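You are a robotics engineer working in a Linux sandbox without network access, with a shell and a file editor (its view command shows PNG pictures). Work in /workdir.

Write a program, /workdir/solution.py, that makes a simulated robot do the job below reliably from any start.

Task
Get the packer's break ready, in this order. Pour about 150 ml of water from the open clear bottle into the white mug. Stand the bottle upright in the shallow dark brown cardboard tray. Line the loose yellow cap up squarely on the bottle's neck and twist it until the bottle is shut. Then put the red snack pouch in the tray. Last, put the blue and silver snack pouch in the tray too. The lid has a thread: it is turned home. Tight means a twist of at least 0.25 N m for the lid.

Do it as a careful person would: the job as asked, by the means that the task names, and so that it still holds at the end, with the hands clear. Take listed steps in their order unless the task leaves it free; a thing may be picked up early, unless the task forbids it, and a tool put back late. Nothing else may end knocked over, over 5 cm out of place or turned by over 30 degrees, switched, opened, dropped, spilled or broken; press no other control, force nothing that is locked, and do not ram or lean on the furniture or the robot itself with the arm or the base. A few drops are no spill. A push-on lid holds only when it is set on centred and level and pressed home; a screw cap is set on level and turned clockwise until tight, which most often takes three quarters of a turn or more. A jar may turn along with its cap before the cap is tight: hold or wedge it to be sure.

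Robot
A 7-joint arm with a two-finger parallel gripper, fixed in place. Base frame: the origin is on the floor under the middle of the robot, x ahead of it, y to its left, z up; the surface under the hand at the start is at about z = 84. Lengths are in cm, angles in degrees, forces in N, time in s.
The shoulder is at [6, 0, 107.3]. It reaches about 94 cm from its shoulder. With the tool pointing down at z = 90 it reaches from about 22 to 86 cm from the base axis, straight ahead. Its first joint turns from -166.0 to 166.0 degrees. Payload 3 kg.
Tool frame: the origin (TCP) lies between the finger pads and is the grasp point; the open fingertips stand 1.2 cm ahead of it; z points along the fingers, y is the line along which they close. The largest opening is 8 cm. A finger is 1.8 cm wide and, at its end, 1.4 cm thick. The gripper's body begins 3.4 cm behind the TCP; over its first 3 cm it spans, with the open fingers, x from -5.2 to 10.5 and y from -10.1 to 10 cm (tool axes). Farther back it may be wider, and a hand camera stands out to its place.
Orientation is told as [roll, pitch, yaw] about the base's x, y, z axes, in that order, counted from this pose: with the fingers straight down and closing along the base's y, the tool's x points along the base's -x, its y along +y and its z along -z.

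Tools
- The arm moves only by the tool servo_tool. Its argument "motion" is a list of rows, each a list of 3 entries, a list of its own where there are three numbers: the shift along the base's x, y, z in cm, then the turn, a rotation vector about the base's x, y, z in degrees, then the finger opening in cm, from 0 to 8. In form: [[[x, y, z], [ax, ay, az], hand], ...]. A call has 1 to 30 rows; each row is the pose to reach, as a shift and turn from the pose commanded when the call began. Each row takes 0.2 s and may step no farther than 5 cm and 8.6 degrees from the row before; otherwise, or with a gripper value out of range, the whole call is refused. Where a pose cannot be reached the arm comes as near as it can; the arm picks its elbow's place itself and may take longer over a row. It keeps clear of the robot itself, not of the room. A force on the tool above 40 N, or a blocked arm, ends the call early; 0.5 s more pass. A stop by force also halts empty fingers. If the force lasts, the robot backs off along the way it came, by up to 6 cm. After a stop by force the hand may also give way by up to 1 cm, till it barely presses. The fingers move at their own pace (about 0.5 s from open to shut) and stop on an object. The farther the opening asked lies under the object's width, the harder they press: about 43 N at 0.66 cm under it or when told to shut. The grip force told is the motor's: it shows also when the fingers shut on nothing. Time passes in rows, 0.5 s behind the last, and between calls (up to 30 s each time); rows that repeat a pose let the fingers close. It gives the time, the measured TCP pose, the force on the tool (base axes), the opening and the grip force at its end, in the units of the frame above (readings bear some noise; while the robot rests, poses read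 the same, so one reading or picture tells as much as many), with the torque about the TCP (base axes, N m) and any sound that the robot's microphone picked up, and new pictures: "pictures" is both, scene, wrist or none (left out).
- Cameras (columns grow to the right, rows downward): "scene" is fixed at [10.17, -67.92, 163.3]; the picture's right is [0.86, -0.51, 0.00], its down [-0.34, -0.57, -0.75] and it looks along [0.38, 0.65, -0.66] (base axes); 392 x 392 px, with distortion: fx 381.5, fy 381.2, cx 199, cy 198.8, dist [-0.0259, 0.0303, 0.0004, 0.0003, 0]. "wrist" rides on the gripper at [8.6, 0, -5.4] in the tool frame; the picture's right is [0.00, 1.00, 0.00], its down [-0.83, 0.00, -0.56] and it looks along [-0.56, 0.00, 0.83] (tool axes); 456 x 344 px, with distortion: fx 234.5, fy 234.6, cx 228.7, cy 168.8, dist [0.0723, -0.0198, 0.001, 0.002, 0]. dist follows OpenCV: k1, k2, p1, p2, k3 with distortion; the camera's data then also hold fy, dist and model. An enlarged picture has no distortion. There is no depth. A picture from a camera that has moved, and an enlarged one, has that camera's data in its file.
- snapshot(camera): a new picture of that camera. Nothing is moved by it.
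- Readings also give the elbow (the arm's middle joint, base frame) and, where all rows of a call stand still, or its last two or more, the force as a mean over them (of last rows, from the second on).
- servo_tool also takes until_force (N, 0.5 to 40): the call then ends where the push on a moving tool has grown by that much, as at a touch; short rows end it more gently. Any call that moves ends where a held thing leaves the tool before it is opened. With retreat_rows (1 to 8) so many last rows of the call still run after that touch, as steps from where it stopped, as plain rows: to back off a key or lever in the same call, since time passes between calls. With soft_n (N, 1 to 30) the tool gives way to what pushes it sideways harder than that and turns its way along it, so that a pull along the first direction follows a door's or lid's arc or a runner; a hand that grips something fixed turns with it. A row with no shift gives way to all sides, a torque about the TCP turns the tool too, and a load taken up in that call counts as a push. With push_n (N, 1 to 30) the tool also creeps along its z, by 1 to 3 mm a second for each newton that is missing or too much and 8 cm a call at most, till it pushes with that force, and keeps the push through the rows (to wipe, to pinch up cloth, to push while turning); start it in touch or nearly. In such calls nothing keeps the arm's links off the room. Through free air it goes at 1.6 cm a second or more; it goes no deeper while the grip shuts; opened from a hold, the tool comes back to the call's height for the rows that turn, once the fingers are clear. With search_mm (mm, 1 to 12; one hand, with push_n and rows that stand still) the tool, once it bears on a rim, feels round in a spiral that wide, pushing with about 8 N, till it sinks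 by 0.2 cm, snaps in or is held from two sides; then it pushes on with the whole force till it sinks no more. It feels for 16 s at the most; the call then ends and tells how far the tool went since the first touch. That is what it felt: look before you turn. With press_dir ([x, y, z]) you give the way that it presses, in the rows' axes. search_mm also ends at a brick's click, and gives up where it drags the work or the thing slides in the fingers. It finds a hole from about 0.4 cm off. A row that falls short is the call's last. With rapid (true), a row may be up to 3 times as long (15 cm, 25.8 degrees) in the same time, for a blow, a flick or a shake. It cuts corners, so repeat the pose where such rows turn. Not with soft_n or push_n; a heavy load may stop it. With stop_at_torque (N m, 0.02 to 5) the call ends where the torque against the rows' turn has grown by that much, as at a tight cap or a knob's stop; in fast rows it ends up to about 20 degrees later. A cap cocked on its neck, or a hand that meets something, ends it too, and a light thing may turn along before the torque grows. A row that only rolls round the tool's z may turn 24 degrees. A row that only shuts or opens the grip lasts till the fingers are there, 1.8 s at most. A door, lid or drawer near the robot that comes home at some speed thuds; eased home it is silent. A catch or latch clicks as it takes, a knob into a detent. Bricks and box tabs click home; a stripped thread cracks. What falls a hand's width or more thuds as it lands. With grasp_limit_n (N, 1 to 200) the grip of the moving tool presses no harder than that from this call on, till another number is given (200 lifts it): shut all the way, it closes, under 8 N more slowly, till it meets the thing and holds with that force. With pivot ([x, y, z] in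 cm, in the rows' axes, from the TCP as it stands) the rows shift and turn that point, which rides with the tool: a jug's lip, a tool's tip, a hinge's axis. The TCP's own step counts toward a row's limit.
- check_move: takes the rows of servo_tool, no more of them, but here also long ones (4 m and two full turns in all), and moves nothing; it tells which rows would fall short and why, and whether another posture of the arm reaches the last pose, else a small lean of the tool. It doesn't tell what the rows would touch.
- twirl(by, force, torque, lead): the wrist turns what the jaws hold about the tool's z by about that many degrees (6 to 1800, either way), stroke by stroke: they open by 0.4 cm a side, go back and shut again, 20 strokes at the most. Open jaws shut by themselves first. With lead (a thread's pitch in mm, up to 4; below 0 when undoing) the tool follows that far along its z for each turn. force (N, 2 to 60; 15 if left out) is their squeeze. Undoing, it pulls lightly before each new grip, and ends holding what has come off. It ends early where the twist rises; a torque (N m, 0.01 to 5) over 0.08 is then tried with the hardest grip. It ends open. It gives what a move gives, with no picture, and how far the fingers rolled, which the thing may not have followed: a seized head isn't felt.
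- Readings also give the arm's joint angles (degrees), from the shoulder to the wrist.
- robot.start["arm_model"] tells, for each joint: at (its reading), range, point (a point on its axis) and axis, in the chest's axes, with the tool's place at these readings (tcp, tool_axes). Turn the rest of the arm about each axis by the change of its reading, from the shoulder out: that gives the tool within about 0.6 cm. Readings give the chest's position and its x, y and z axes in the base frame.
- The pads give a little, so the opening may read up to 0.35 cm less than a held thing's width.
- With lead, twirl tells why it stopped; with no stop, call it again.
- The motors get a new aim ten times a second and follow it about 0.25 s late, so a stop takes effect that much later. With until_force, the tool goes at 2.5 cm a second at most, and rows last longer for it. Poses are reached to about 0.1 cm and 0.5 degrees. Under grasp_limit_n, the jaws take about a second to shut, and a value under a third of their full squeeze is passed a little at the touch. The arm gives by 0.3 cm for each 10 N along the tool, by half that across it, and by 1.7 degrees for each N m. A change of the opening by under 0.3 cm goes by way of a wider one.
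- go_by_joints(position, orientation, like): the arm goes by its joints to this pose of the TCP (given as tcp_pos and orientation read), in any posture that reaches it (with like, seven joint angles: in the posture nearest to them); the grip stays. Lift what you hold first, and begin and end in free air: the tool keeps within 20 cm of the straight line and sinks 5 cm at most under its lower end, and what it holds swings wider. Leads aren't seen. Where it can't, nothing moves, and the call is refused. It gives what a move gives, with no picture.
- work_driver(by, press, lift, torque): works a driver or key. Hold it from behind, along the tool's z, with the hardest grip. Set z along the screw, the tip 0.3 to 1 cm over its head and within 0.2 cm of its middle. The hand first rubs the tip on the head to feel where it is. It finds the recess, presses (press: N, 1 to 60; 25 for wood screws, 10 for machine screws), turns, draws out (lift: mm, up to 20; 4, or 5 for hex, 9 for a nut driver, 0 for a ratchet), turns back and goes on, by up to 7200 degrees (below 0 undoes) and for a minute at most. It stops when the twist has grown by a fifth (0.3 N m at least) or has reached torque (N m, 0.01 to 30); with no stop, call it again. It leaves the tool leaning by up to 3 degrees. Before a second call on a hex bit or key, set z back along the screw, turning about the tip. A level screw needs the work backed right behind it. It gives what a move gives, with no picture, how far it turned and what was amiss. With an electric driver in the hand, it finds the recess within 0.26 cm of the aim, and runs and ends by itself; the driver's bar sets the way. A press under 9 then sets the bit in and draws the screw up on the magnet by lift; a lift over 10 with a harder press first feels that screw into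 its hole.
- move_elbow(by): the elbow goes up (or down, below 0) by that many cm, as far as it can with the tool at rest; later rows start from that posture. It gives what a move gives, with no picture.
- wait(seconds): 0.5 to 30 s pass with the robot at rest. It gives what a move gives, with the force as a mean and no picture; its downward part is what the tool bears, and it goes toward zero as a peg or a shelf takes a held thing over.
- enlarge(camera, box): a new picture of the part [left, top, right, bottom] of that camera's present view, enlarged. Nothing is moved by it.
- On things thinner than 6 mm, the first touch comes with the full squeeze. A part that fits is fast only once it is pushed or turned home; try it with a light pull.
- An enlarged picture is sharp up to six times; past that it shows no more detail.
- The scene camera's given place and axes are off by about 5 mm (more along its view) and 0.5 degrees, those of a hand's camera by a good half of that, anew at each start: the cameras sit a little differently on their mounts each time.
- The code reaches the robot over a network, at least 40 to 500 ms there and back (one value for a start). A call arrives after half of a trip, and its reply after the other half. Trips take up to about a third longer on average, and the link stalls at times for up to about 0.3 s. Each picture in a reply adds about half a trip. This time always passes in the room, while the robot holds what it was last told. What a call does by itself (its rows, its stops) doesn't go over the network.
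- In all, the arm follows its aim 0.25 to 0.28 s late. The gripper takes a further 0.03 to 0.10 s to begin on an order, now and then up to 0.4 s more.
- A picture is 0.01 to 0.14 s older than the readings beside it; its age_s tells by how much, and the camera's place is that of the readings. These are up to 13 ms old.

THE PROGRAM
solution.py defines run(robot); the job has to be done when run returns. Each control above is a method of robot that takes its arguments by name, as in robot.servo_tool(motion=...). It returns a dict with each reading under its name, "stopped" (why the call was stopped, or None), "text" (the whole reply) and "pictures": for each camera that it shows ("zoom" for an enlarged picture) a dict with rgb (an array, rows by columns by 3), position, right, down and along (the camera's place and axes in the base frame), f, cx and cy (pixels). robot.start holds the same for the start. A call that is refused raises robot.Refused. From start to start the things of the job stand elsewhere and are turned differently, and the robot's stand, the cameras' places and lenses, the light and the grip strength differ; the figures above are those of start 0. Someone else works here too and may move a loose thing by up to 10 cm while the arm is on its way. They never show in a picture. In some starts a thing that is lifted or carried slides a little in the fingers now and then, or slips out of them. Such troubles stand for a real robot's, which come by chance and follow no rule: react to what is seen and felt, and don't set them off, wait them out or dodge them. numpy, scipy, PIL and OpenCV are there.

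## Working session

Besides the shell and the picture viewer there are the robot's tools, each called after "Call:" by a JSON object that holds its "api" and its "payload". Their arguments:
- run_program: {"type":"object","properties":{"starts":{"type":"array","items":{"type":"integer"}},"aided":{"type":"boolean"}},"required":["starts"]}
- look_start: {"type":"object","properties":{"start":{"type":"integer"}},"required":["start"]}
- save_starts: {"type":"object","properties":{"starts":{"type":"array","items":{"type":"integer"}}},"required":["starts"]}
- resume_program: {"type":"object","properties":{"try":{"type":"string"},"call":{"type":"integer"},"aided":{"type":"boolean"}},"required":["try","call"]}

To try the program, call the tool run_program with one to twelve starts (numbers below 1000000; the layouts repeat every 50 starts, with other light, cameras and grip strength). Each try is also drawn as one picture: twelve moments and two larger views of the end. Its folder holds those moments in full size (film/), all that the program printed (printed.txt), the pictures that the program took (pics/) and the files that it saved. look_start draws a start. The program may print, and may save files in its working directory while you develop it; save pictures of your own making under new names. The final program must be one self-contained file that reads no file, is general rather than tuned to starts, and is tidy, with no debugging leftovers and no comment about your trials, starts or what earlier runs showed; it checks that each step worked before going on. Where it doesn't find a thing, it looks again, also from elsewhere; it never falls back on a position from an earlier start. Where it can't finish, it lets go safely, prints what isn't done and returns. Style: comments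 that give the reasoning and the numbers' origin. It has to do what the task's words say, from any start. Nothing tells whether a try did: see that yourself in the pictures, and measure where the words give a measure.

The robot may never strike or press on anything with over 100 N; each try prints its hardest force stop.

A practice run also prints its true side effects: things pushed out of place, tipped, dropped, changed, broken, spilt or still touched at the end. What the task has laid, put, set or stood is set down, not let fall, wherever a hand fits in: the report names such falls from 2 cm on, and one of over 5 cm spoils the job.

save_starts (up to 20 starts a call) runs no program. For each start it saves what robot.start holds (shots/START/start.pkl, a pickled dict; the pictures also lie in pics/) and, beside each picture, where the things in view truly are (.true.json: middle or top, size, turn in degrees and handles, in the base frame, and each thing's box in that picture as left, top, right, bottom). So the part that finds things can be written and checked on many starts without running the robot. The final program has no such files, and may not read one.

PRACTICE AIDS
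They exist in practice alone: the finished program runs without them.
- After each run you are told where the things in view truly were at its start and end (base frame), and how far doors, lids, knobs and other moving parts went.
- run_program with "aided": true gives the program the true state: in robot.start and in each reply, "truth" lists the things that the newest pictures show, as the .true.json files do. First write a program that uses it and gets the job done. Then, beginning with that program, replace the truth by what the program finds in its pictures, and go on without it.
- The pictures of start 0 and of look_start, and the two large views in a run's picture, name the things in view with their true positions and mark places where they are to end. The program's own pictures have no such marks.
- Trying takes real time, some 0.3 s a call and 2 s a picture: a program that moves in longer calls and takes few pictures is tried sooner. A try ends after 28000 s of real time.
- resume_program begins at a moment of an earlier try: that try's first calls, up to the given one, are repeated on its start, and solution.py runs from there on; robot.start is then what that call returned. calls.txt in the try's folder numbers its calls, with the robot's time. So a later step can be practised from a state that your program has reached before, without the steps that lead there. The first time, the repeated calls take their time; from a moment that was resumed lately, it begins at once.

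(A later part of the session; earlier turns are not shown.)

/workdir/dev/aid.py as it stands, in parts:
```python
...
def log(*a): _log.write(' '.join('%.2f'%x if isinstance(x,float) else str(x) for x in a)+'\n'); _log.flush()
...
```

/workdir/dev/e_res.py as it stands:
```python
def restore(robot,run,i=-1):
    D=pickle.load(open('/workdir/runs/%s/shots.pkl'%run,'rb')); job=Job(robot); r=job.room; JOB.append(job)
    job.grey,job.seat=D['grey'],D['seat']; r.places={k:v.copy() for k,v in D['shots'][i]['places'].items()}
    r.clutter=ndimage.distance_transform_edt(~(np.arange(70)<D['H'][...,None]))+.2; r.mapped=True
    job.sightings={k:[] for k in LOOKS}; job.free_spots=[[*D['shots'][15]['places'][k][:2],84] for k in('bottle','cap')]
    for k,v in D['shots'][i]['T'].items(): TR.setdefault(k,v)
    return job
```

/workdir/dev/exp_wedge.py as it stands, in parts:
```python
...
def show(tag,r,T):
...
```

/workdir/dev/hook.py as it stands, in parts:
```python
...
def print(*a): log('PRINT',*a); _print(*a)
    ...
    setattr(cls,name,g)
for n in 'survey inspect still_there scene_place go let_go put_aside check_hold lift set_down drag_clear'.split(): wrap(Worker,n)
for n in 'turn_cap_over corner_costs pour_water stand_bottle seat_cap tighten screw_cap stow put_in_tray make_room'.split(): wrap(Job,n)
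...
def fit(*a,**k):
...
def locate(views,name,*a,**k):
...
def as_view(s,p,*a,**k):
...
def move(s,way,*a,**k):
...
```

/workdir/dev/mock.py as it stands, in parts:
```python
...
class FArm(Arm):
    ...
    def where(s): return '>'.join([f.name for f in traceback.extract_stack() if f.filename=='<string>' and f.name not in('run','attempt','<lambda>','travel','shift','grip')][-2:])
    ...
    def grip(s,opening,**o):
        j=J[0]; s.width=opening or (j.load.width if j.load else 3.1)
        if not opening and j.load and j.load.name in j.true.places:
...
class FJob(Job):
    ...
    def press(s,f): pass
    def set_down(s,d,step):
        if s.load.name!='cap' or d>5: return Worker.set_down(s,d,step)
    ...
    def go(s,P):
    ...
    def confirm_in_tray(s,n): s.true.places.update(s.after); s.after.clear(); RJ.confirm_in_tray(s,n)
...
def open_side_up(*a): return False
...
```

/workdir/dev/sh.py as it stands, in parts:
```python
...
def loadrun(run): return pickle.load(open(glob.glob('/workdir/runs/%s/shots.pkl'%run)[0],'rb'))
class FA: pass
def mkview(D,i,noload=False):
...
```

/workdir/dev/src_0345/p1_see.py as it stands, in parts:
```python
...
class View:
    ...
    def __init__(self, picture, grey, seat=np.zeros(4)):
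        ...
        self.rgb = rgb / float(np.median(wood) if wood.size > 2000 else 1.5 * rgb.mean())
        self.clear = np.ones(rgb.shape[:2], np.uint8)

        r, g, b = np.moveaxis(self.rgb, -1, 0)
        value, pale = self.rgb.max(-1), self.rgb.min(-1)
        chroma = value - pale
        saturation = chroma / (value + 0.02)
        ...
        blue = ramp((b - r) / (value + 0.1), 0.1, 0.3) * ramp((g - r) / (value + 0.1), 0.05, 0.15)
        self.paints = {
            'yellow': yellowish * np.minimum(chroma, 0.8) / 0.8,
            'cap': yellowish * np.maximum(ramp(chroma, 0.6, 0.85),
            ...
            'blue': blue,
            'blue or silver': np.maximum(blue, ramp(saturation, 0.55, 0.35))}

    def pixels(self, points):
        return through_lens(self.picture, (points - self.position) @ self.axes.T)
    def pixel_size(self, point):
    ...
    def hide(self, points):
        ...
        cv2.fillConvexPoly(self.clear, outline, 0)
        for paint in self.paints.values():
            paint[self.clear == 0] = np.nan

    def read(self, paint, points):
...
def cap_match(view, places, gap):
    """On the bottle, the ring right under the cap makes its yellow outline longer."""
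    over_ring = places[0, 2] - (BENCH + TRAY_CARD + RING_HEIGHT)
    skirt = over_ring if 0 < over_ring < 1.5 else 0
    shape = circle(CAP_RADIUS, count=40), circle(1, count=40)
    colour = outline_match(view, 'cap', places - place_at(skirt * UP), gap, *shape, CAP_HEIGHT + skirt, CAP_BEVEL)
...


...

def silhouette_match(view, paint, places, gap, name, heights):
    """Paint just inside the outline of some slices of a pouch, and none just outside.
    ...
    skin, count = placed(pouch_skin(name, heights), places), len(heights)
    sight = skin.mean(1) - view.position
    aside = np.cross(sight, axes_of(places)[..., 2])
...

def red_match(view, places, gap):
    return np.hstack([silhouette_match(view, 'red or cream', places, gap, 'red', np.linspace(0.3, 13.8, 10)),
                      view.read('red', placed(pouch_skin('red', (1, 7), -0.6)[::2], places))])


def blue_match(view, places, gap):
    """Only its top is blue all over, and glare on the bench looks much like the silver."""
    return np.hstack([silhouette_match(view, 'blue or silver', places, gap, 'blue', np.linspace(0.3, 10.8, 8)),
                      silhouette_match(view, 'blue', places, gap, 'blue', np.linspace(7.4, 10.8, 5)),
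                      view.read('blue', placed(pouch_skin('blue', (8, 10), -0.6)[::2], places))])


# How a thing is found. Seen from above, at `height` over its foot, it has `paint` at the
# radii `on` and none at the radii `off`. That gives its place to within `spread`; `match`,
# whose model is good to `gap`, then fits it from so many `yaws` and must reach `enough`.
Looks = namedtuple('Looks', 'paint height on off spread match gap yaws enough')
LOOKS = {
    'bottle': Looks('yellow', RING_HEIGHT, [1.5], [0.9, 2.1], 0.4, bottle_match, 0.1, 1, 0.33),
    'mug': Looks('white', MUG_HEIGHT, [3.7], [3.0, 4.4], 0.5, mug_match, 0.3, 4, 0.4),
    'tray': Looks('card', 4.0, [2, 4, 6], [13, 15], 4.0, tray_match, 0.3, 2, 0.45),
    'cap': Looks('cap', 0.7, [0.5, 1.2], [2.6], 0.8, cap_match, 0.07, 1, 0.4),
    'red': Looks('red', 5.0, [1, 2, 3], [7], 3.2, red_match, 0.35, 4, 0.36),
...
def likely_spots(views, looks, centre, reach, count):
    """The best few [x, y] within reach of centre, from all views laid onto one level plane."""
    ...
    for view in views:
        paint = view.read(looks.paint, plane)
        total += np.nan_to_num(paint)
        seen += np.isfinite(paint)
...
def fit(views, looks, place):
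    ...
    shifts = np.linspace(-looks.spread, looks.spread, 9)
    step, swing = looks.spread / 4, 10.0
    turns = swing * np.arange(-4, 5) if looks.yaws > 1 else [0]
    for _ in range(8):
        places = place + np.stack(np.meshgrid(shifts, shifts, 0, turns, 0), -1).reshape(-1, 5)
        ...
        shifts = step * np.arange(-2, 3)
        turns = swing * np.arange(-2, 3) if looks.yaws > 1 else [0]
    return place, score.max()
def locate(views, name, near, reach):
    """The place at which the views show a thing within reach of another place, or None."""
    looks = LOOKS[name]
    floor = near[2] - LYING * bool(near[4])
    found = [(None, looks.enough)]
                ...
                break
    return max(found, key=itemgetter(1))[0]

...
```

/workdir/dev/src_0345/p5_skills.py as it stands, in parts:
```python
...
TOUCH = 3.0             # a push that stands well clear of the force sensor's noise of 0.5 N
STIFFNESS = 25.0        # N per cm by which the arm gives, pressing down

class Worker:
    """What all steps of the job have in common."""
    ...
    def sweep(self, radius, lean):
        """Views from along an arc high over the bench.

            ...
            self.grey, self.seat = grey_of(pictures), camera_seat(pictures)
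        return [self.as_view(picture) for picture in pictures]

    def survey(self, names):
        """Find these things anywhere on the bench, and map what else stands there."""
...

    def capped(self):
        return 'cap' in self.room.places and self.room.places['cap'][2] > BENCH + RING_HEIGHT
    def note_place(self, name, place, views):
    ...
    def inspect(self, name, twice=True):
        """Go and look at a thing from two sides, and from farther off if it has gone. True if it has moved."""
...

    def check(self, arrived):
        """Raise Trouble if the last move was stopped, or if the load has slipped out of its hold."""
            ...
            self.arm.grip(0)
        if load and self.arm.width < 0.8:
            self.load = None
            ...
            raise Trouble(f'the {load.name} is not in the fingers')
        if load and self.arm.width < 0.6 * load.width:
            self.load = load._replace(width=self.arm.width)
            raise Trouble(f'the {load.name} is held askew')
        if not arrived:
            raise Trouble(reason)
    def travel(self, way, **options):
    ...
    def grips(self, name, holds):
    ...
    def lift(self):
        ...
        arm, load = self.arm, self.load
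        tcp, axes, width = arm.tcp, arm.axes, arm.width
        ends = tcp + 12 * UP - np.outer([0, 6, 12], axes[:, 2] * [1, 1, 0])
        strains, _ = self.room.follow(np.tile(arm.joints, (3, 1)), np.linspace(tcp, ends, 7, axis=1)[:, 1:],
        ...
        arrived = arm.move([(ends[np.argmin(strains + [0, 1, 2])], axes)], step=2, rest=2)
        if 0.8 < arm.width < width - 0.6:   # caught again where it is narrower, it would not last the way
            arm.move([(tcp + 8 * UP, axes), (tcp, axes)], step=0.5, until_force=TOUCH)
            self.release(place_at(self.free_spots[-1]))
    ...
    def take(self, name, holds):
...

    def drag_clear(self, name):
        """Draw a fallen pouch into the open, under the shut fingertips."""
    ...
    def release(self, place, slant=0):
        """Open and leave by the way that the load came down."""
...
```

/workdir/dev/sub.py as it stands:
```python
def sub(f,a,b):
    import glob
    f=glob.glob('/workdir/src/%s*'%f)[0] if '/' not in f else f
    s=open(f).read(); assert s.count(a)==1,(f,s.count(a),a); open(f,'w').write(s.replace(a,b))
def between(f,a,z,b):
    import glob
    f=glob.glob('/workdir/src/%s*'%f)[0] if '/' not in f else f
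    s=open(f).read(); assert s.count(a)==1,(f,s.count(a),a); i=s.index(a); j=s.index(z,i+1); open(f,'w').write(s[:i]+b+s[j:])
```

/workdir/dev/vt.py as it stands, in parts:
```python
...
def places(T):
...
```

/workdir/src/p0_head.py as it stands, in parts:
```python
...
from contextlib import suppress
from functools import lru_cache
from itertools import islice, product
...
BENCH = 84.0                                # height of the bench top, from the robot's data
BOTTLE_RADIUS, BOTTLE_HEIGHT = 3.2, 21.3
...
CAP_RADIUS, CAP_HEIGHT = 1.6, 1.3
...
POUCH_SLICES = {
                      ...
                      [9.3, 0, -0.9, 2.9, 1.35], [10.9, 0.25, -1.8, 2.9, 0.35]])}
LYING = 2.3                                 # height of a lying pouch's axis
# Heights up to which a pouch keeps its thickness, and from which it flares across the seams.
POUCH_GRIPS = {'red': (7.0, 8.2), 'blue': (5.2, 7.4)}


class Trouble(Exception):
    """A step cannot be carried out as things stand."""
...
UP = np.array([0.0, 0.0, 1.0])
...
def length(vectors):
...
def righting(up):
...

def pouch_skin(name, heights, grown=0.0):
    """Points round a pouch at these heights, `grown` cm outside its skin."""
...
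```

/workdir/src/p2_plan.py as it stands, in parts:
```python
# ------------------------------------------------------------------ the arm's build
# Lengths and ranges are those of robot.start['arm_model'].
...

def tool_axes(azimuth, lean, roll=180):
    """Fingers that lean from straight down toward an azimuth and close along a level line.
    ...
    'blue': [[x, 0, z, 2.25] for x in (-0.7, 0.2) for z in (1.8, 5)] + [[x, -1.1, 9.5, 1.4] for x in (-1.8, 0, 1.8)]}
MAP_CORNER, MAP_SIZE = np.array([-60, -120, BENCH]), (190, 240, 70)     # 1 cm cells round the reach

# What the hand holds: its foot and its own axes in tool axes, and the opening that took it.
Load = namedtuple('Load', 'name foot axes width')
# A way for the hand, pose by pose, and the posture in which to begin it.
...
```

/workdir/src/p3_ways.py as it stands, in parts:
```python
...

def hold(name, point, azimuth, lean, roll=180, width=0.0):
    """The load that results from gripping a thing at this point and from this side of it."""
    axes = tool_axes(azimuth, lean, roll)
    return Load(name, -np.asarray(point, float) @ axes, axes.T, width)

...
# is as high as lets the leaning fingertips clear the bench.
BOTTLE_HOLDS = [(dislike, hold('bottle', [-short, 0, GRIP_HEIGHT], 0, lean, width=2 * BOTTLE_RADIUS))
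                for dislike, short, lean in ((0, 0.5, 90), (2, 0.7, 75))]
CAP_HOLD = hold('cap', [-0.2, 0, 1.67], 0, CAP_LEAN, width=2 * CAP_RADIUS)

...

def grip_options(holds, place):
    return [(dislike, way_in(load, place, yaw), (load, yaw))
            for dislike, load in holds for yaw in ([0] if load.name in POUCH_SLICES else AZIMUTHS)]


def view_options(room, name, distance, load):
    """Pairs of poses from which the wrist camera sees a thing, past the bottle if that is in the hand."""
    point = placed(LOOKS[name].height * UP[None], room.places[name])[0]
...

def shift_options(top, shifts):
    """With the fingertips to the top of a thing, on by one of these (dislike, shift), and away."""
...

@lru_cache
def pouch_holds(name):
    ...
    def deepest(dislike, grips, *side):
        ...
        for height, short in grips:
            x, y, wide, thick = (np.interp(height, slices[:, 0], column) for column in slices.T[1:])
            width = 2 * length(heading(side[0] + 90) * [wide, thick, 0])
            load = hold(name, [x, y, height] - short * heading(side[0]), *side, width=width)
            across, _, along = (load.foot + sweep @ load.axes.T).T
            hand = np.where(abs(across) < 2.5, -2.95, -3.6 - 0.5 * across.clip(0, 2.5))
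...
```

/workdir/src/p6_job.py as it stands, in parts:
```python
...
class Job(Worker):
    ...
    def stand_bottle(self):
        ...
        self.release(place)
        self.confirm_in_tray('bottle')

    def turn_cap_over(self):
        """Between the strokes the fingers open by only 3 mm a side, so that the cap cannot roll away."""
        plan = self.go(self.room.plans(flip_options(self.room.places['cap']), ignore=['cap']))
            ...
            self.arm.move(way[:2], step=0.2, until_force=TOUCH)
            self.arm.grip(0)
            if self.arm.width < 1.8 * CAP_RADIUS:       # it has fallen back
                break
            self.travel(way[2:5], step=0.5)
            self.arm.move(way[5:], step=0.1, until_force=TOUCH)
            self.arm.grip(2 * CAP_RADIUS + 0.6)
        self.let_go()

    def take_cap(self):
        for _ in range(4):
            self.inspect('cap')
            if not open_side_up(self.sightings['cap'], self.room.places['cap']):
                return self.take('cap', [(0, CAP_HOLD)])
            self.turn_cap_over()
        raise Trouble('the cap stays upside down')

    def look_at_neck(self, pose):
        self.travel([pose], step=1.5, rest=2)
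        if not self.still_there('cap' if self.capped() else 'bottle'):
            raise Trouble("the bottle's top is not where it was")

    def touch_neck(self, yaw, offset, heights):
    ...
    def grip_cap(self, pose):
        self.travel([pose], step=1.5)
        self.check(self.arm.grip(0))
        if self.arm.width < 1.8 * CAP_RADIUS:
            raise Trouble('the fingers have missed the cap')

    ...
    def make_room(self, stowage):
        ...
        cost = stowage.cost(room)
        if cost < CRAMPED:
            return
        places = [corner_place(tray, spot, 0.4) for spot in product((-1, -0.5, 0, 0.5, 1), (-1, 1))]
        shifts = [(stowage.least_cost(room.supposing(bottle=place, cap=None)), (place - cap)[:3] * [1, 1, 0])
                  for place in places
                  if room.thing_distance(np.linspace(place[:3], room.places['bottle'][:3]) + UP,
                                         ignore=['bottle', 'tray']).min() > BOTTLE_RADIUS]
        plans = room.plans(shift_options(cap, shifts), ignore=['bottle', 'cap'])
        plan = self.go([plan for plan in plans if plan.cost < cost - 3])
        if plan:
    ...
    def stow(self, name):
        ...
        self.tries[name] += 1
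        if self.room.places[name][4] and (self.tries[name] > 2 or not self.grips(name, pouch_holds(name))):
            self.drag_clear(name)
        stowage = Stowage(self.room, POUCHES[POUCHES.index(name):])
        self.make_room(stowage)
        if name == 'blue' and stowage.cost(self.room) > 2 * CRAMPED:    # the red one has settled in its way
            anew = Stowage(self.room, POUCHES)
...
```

```bash
cd /workdir; grep -h "check_hold\|set_down\|lift()" runs/03*/log.txt runs/025*/log.txt | grep -o "w[0-9.]* sq.*" | awk '{w=substr($1,2); n=$0; sub(/.*\] (bottle|cap|red|blue)\[.*/,"",n); match($0,/(bottle|cap|red|blue)/); print substr($0,RSTART,RLENGTH), sprintf("%.1f",w)}' | sort | uniq -c | awk '{printf "%s:%s(%s) ",$2,$3,$1}'; cd dev; cat > x.py <<'E'
from sub import *
# ---- widths
sub('p0',"LYING = 2.3                                 # height of a lying pouch's axis\n","""# What has fallen over: the height of its axis, and by how much it may be tipped. The cap can
# stand on its edge; a pouch lies on its front or back, or leans on something.
FALLEN = {'cap': (CAP_RADIUS, [90]), 'red': (2.3, [90, -90, 60, -60]), 'blue': (2.3, [90, -90, 60, -60])}
""")
sub('p0',"POUCH_GRIPS = {'red': (7.0, 8.2), 'blue': (5.2, 7.4)}\n","""POUCH_GRIPS = {'red': (7.0, 8.2), 'blue': (5.2, 7.4)}
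# Fingers that shut farther than this have a thing by a part that tapers, and will lose it.
LEAST_WIDTH = {'bottle': 5.4, 'cap': 2.8, 'red': 3.85, 'blue': 4.35}
""")
sub('p2',"and the opening that took it.\nLoad = namedtuple('Load', 'name foot axes width')","and whether the hold is known to be poor.\nLoad = namedtuple('Load', 'name foot axes poor', defaults=[False])")
sub('p3',"roll=180, width=0.0):","roll=180):")
sub('p3',"@ axes, axes.T, width)","@ axes, axes.T)")
sub('p3',", 0, lean, width=2 * BOTTLE_RADIUS))",", 0, lean))")
sub('p3',"CAP_LEAN, width=2 * CAP_RADIUS)","CAP_LEAN)")
sub('p3',"""            x, y, wide, thick = (np.interp(height, slices[:, 0], column) for column in slices.T[1:])
            width = 2 * length(heading(side[0] + 90) * [wide, thick, 0])
            load = hold(name, [x, y, height] - short * heading(side[0]), *side, width=width)
""","""            load = hold(name, pouch_skin(name, [height]).mean(0) - short * heading(side[0]), *side)
""")
sub('p5',"""        if load and self.arm.width < 0.6 * load.width:
            self.load = load._replace(width=self.arm.width)
            raise Trouble(f'the {load.name} is held askew')
""","""        if load and not load.poor and self.barely_held():
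            self.load = load._replace(poor=True)
            raise Trouble(f'the {load.name} has slid in the fingers')
""")
sub('p5',"""    def check(self, arrived):""","""    def barely_held(self):
        return EMPTY < self.arm.width < LEAST_WIDTH[self.load.name]

    def check(self, arrived):""")
sub('p5',"self.arm.width < 0.8:","self.arm.width < EMPTY:")
sub('p5',"STIFFNESS = 25.0 ","EMPTY = 0.8             # an opening at which nothing is between the fingers: even the cap is thicker\nSTIFFNESS = 25.0 ")
sub('p5',"""        self.check(self.arm.grip(0))

    def lift""","""        self.arm.grip(0)
        if self.barely_held():
            self.release(place)
            raise Trouble(f'the {name} has twisted in the fingers')
        self.check(True)

    def lift""")
sub('p5',"        tcp, axes, width = arm.tcp, arm.axes, arm.width\n","        tcp, axes = arm.tcp, arm.axes\n")
sub('p5',"        if 0.8 < arm.width < width - 0.6:   # caught again where it is narrower, it would not last the way\n","        if self.barely_held():              # it would not last the way\n")
sub('p6',"if self.arm.width < 1.8 * CAP_RADIUS:       # it has","if self.arm.width < LEAST_WIDTH['cap']:     # it has")
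sub('p6',"if self.arm.width < 1.8 * CAP_RADIUS:\n","if self.arm.width < LEAST_WIDTH['cap']:\n")
# ---- vision of fallen things
sub('p1','''    """On the bottle, the ring right under the cap makes its yellow outline longer."""
''','''    """On the bottle, the ring right under the cap makes its yellow outline longer."""
    if places[0, 4]:
        return silhouette_match(view, 'cap', places, gap, [circle(CAP_RADIUS, z) for z in (0, CAP_HEIGHT)])
''')
between('p1',"def silhouette_match(","    sight = skin.mean(1)",'''def silhouette_match(view, paint, places, gap, rings):
    """Paint just inside the outline of a stack of rings, and none just outside.

    The outline runs through both sides of each ring and the farthest points in twelve directions.
    """
    skin, count = placed(np.concatenate(rings), places), len(rings)
''')
between('p0',"def pouch_skin(","# ------------------------------------------------------------------ the arm's build",'''def pouch_rings(name, heights, grown=0.0):
    """Rings of points round a pouch at these heights, `grown` cm outside its skin."""
    slices = POUCH_SLICES[name]
    rings = []
    for z in heights:
        x, y, wide, thick = (np.interp(z, slices[:, 0], column) for column in slices.T[1:])
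        rings.append(circle(1, count=14) * np.maximum([wide + grown, thick + grown, 0], 0) + [x, y, z])
    return rings


def pouch_skin(name, heights, grown=0.0):
    return np.concatenate(pouch_rings(name, heights, grown))


''')
between('p1',"def red_match(","# How a thing is found.",'''def red_match(view, places, gap):
    whole = pouch_rings('red', np.linspace(0.3, 13.8, 10))
    return np.hstack([silhouette_match(view, 'red or cream', places, gap, whole),
                      view.read('red', placed(pouch_skin('red', (1, 7), -0.6)[::2], places))])


def blue_match(view, places, gap):
    """Only its top is blue all over, and glare on the bench looks much like the silver."""
    whole, top = pouch_rings('blue', np.linspace(0.3, 10.8, 8)), pouch_rings('blue', np.linspace(7.4, 10.8, 5))
    return np.hstack([silhouette_match(view, 'blue or silver', places, gap, whole),
                      silhouette_match(view, 'blue', places, gap, top),
                      view.read('blue', placed(pouch_skin('blue', (8, 10), -0.6)[::2], places))])


''')
sub('p1',"""    step, swing = looks.spread / 4, 10.0
    turns = swing * np.arange(-4, 5) if looks.yaws > 1 else [0]
""","""    step, swing, has_yaw = looks.spread / 4, 10.0, looks.yaws > 1 or place[4]
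    turns = swing * np.arange(-4, 5) if has_yaw else [0]
""")
sub('p1',"np.arange(-2, 3) if looks.yaws > 1 else [0]","np.arange(-2, 3) if has_yaw else [0]")
between('p1',"    looks = LOOKS[name]\n    floor =","    return max(found, key","""    looks, (lying, tips) = LOOKS[name], FALLEN.get(name, (0, []))
    floor = near[2] - lying * bool(near[4])
    stances = [*product(range(looks.yaws), [0]), *product(range(4), tips if floor < BENCH + 1 else [])]
    found = [(None, looks.enough)]
    for spot in [near[:2], *likely_spots(views, looks, np.array([*near[:2], floor]), reach, 3)]:
        nearest = sorted(views, key=lambda view: length(view.position[:2] - spot))[:5]
        for quarter, tip in stances:
            guess = place_at([*spot, floor + lying * bool(tip)], 90 * quarter, tip)
            guess[:2] -= looks.height * axes_of(guess)[:2, 2]
            found.append(fit(nearest, looks, guess))
            if quarter == tip == 0 and found[-1][1] < looks.enough / 2:     # nothing like it is here
                break
""")
# ---- memory
between('p1',"        self.clear = np.ones(rgb.shape[:2], np.uint8)\n","        r, g, b =","""        self.clear = np.ones(rgb.shape[:2], np.uint8)

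    @cached_property
    def paints(self):
""")
sub('p1',"        self.paints = {\n","        paints = {\n")
sub('p1',"ramp(saturation, 0.55, 0.35))}\n","ramp(saturation, 0.55, 0.35))}\n        return {name: np.where(self.clear, paint, np.nan).astype(np.float32) for name, paint in paints.items()}\n")
sub('p1',"""        for paint in self.paints.values():
            paint[self.clear == 0] = np.nan
""","")
sub('p0',"import lru_cache","import cached_property, lru_cache")
sub('p1',"        paint = view.read(looks.paint, plane)\n","        paint = np.vstack([view.read(looks.paint, strip) for strip in np.array_split(plane, 20)])\n")
sub('p5',"        return [self.as_view(picture) for picture in pictures]\n","        return pictures\n")
sub('p5','"""Views from along an arc','"""Pictures from along an arc')
between('p5',"    def survey(self, names):","    def capped(self)",'''    def find_in(self, pictures, names):
        """Note where the pictures of a sweep show these things. Returns those that they don't show."""
        views, missing = [self.as_view(picture) for picture in pictures], []
        for name in names:
            place = locate(views, name, place_at([SHOULDER[0] + 25, 0, BENCH]), 100)
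            if place is None:
                missing.append(name)
            else:
                nearest = np.argsort([view.pixel_size(place[:3]) for view in views])[1:3]
                self.note_place(name, place, [self.as_view(pictures[k]) for k in nearest])
        return missing

    def survey(self, missing):
        """Find these things anywhere on the bench, and map what else stands there."""
        for radius, lean in ((47, 40), (57, 52), (40, 25)):
            pictures = self.sweep(radius, lean)
            missing = self.find_in(pictures, missing)
            if not self.room.mapped:
                self.room.map_clutter([self.as_view(picture) for picture in pictures])
            if not missing:
                return
        raise Trouble('nowhere to be seen: ' + ', '.join(missing))

''')
sub('p2',"(190, 240, 70)     #","(180, 240, 60)     #")
# ---- pushing
sub('p3',"""def grip_options(holds, place):
    return [(dislike, way_in(load, place, yaw), (load, yaw))
""",'''def grip_options(holds, place):
    """What lies is taken from straight above, or the fingers would not get past its widest part."""
    if place[4]:
        holds = [(dislike + 30 * ramp(length(righting(-hand_at(load, place)[1][:, 2])), 20, 40), load)
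                 for dislike, load in holds]
    return [(dislike, way_in(load, place, yaw), (load, yaw))
''')
between('p3',"def shift_options(","@lru_cache",'''def shift_options(moves):
    """For each (dislike, point, shift): with the fingertips to the point, on by the shift, and away."""
    options = []
    for (dislike, point, shift), yaw, lean in product(moves, AZIMUTHS, (CAP_LEAN, 50, 66)):
        way = way_to(hold('cap', [-0.2, 0, 1.1], 0, lean), place_at(point, yaw), [(-8, 8), (-4, 3), (0, 0)])
        options.append((dislike + lean / 30, way + [(tcp + shift, axes) for tcp, axes in way[::-1]], shift))
    return options


def topple_options(cap):
    """Against the upper half of a cap that stands on its edge, from either side."""
    axis = axes_of(cap)[:, 2]
    return shift_options([(0, cap[:3] + CAP_HEIGHT / 2 * axis - 3 * side + 2 * UP, 4 * side) for side in (axis, -axis)])


def drag_options(room, name, spots):
    """With a fallen pouch toward one of these spots, to where it has room and can be gripped.

    Lengthwise it follows fingers that press on it. Sideways it would roll, so they get behind it.
    """
    balls, place, moves = np.array(BALLS[name]), room.places[name], []
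    across, _, along = axes_of(place).T
    for spot, distance in product(spots, (7, 14)):
        toward = (spot - place[:3] - 5 * along) * [1, 1, 0]
        shift = toward * distance / max(length(toward), distance)
        track = placed(balls[:, :3], np.linspace(place, place + place_at(shift), 9))
        gaps = room.gaps(track, balls[:, 3], [name], off_bench=slice(0)).min(1)
        if length(shift) > 4 and gaps.min() > min(gaps[0], 0) - 0.3:
            sideways = across @ shift / length(shift)
            point = place[:3] + 5 * along + FALLEN[name][0] * (1 - sideways ** 2 / 2) * UP - 2.5 * sideways * across
            gripping = room.least_cost(grip_options(pouch_holds(name), place + place_at(shift)), ignore=[name])
            moves.append((gripping + 6 * ramp(gaps[-1], 12, 0) + length(point + shift - SHOULDER) / 5, point, shift))
    return shift_options(sorted(moves, key=itemgetter(0))[:8])


''')
between('p5',"    def drag_clear(self, name):","    def set_down",'''    def push(self, name, options, opening):
        """Shift a thing on the bench with the fingertips, which come down on it or behind it."""
        plan = self.go(self.room.plans(options, ignore=[name]))
        if plan:
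            self.arm.grip(opening)
            tcp, axes = plan.way[2]
            if not self.arm.move([plan.way[1], (tcp + 2 * UP, axes), (tcp - 1.5 * UP, axes)], step=0.3, until_force=TOUCH):
                self.press(6)
            self.arm.shift(plan.details, step=0.4, until_force=4 * TOUCH)
            self.travel([(self.arm.tcp + 4 * UP, axes), plan.way[-1]], step=2)
            self.arm.grip(8)
            self.room.places[name][:3] += plan.details
            self.inspect(name)

    def drag_clear(self, name):
        spots = [*self.free_spots, *placed(circle(24, count=8), self.room.places['tray'])]     # all on the bench
        self.push(name, drag_options(self.room, name, spots), opening=3)

''')
between('p6',"    def take_cap(self):","    def look_at_neck",'''    def take_cap(self):
        for _ in range(6):
            self.inspect('cap')
            cap = self.room.places['cap']
            if cap[4]:
                self.push('cap', topple_options(cap), opening=0)
            elif open_side_up(self.sightings['cap'], cap):
                self.turn_cap_over()
            else:
                return self.take('cap', [(0, CAP_HOLD)])
        raise Trouble('the cap does not come to lie the right way up')

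''')
sub('p6',"""        shifts = [(stowage.least_cost(room.supposing(bottle=place, cap=None)), (place - cap)[:3] * [1, 1, 0])
                  for place in places
                  if room.thing_distance(np.linspace(place[:3], room.places['bottle'][:3]) + UP,
                                         ignore=['bottle', 'tray']).min() > BOTTLE_RADIUS]
        plans = room.plans(shift_options(cap, shifts), ignore=['bottle', 'cap'])
""","""        moves = [(stowage.least_cost(room.supposing(bottle=place, cap=None)), cap[:3], (place - cap)[:3] * [1, 1, 0])
                 for place in places
                 if room.thing_distance(np.linspace(place[:3], room.places['bottle'][:3]) + UP,
                                        ignore=['bottle', 'tray']).min() > BOTTLE_RADIUS]
        plans = room.plans(shift_options(moves), ignore=['bottle', 'cap'])
""")
sub('p6',"""        if cost < CRAMPED:
            return
""","""        if cost < CRAMPED:
            return False
""")
sub('p6',"""            self.confirm_in_tray('bottle')

    def put_in""","""            self.confirm_in_tray('bottle')
        return bool(plan)

    def put_in""")
sub('p6',"""        if self.room.places[name][4] and (self.tries[name] > 2 or not self.grips(name, pouch_holds(name))):
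            self.drag_clear(name)
        stowage = Stowage(self.room, POUCHES[POUCHES.index(name):])
        self.make_room(stowage)
""","""        # A pouch that has fallen may lie too far off or too near to things, or not as it seems to.
        for doubt in (self.tries[name] > 3, False, False):
            place = self.room.places[name]
            if place[4] and (doubt or self.room.least_cost(grip_options(pouch_holds(name), place), ignore=[name]) > 10):
                self.drag_clear(name)
        stowage = Stowage(self.room, POUCHES[POUCHES.index(name):])
        if self.make_room(stowage):
            stowage = Stowage(self.room, stowage.names)
""")
sub('/workdir/dev/hook.py',"set_down drag_clear","set_down push drag_clear")
for f in('sh.py','e_res.py'):
    s=open(f).read(); open(f,'w').write(s.replace('np.arange(70)','np.arange(60)'))
sub('/workdir/dev/mock.py',"(j.load.width if j.load else 3.1)","(LEAST_WIDTH[j.load.name]+.5 if j.load else 3.1)")
E
python3 x.py; cat > t44.py <<'E'
from sh import *
import resource,time
D=loadrun('037_start418'); D['shots']=D['shots'][:16]
def m(t): print(t,'rss %d MB  %.0fs'%(resource.getrusage(0).ru_maxrss/1e3,time.process_time()))
m('load'); pics=[s['pic'] for s in D['shots'][:15]]
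w=Worker.__new__(Worker); w.arm=FA(); w.arm.width=8; w.grey=D['grey']; w.seat=D['seat']; w.room=Room(); w.sightings={}
print(w.find_in(pics,list(LOOKS))); m('find'); r=w.room
r.map_clutter([w.as_view(p) for p in pics]); m('map'); print({n:(p-D['shots'][15]['places'][n]).round(1) for n,p in r.places.items()})
S=Stowage(r,['blue']); m('stow1')
E
python3 t44.py; cat > t46.py <<'E'
from sh import *
import re
# cap stance test on all logged inspect pairs
for f in sorted(glob.glob('/workdir/runs/03[1267]_*/log.txt')):
    run=f.split('/')[3]; D=loadrun(run); o=[]
    ids=[int(i) for i in re.findall(r'<cap \S+ #(\d+)>',open(f).read())]
    for i in ids[:5]+(ids[5::12] if '424' in run else []):
        T=D['shots'][i]['T'].get('cap')
        if not T or T['centre'][2]>90: continue
        V=[mkview(D,i-1),mkview(D,i)]; c=np.array([*T['centre'][:2],84]); L=LOOKS['cap']
        a=fit(V,L,place_at(c))[1]; b=max(fit(V,L,place_at(c+1.6*UP-.7*axes_of(place_at(c,y,90))[:,2],y,90))[1] for y in(0,90,180,270))
        p=locate(V,'cap',place_at(c+[2,2,0]),13)
        o.append('t%d %.2f/%.2f %s'%(T['tilt'],a,b,'-' if p is None else int(p[4])))
    print(run,' | '.join(o))
E
python3 t46.py
```

```text
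blue:4.0(1) blue:4.1(1) blue:4.5(1) blue:5.2(2) blue:5.3(7) blue:5.4(1) blue:5.5(1) blue:5.6(1) blue:5.7(4) blue:5.8(7) blue:5.9(12) blue:6.0(31) blue:6.1(2) bottle:3.9(1) bottle:5.8(22) bottle:5.9(51) bottle:6.0(44) bottle:6.1(27) cap:1.2(1) cap:3.0(399) cap:3.1(151) red:3.5(1) red:4.0(1) red:4.1(2) red:4.3(4) red:4.4(1) red:4.5(2) red:4.6(1) red:4.8(2) red:4.9(7) red:5.0(8) red:5.1(13) red:5.2(9) red:5.3(2) red:5.4(2) red:5.5(4) red:5.8(3) red:5.9(4) red:6.0(4) load rss 127 MB  1s
031_start115 Traceback (most recent call last):
  File "/workdir/dev/x.py", line 60, in <module>
    between('p0',"def pouch_skin(","# ------------------------------------------------------------------ the arm's build",'''def pouch_rings(name, heights, grown=0.0):
    ~~~~~~~^^^^^^^^^^^^^^^^^^^^^^^^^^^^^^^^^^^^^^^^^^^^^^^^^^^^^^^^^^^^^^^^^^^^^^^^^^^^^^^^^^^^^^^^^^^^^^^^^^^^^^^^^^^^^^^^^^^^^^^^^^^^^^^^^^^^^^^^^^^^^^^^^^^^^^^^^^^^
        """Rings of points round a pouch at these heights, `grown` cm outside its skin."""
        ^^^^^^^^^^^^^^^^^^^^^^^^^^^^^^^^^^^^^^^^^^^^^^^^^^^^^^^^^^^^^^^^^^^^^^^^^^^^^^^^^^
    ...<11 lines>...
    
    
    ''')
    ^^^^
  File "/workdir/dev/sub.py", line 8, in between
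    s=open(f).read(); assert s.count(a)==1,(f,s.count(a),a); i=s.index(a); j=s.index(z,i+1); open(f,'w').write(s[:i]+b+s[j:])
                                                                             ~~~~~~~^^^^^^^
ValueError: substring not found
Traceback (most recent call last):
  File "/workdir/dev/t44.py", line 7, in <module>
    print(w.find_in(pics,list(LOOKS))); m('find'); r=w.room
          ^^^^^^^^^
AttributeError: 'Worker' object has no attribute 'find_in'
Traceback (most recent call last):
  File "/workdir/dev/t46.py", line 12, in <module>
    p=locate(V,'cap',place_at(c+[2,2,0]),13)
  File "<string>", line 430, in locate
NameError: name 'LYING' is not defined
```

```bash
cd /workdir; ls; ls dev; cat dev/sub.py; wc -l dev/x.py src/*
```

```text
dev
pics
runs
shots
solution.py
src
start0
aid.py
base.py
benchmap.npy
build.py
common.py
cv.pkl
e.py
e1.py
e_flip.py
e_hop.py
e_lean.py
e_pouch.py
e_pouch2.py
e_res.py
e_slip.py
e_slip2.py
e_slip3.py
e_slip4.py
e_survey.py
e_tight.py
e_width.py
exp_wedge.py
grid_scene0.png
grid_scene1.png
grid_wrist0.png
grid_wrist1.png
hook.py
hull.pkl
inj.py
k.py
kin0.py
lay.pkl
layouts.txt
lg.py
lint.py
m1.txt
m2.txt
m3.txt
mklay.py
mkmap.py
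mock.py
mont.py
ov.py
pt.out
pt.py
pt2.py
pt3.py
pv.pkl
sh.py
src_0345
sub.py
t.png
t1.py
t10.py
t11.py
t12.py
t13.py
t14.py
t15.py
t16.py
t17.py
t18.py
t19.py
t2.png
t2.py
t20.py
t21.py
t22.py
t23.py
t24.py
t25.py
t26.py
t27.py
t28.py
t29.py
t3.py
t30.py
t31.py
t4.py
t40.py
t41.py
t42.py
t43.out
t43.py
t44.py
t45.py
t46.py
t5.py
t6.py
t7.py
t8.py
t9.py
t_dr.py
t_ln.py
t_ly.py
t_sp.py
t_up.py
top.py
tp.py
vr.py
vt.py
x.py
xs.py
def sub(f,a,b):
    import glob
    f=glob.glob('/workdir/src/%s*'%f)[0] if '/' not in f else f
    s=open(f).read(); assert s.count(a)==1,(f,s.count(a),a); open(f,'w').write(s.replace(a,b))
def between(f,a,z,b):
    import glob
    f=glob.glob('/workdir/src/%s*'%f)[0] if '/' not in f else f
    s=open(f).read(); assert s.count(a)==1,(f,s.count(a),a); i=s.index(a); j=s.index(z,i+1); open(f,'w').write(s[:i]+b+s[j:])
   265 dev/x.py
   125 src/p0_head.py
   322 src/p1_see.py
   359 src/p2_plan.py
   275 src/p3_ways.py
    67 src/p4_arm.py
   317 src/p5_skills.py
   339 src/p6_job.py
  2069 total
```

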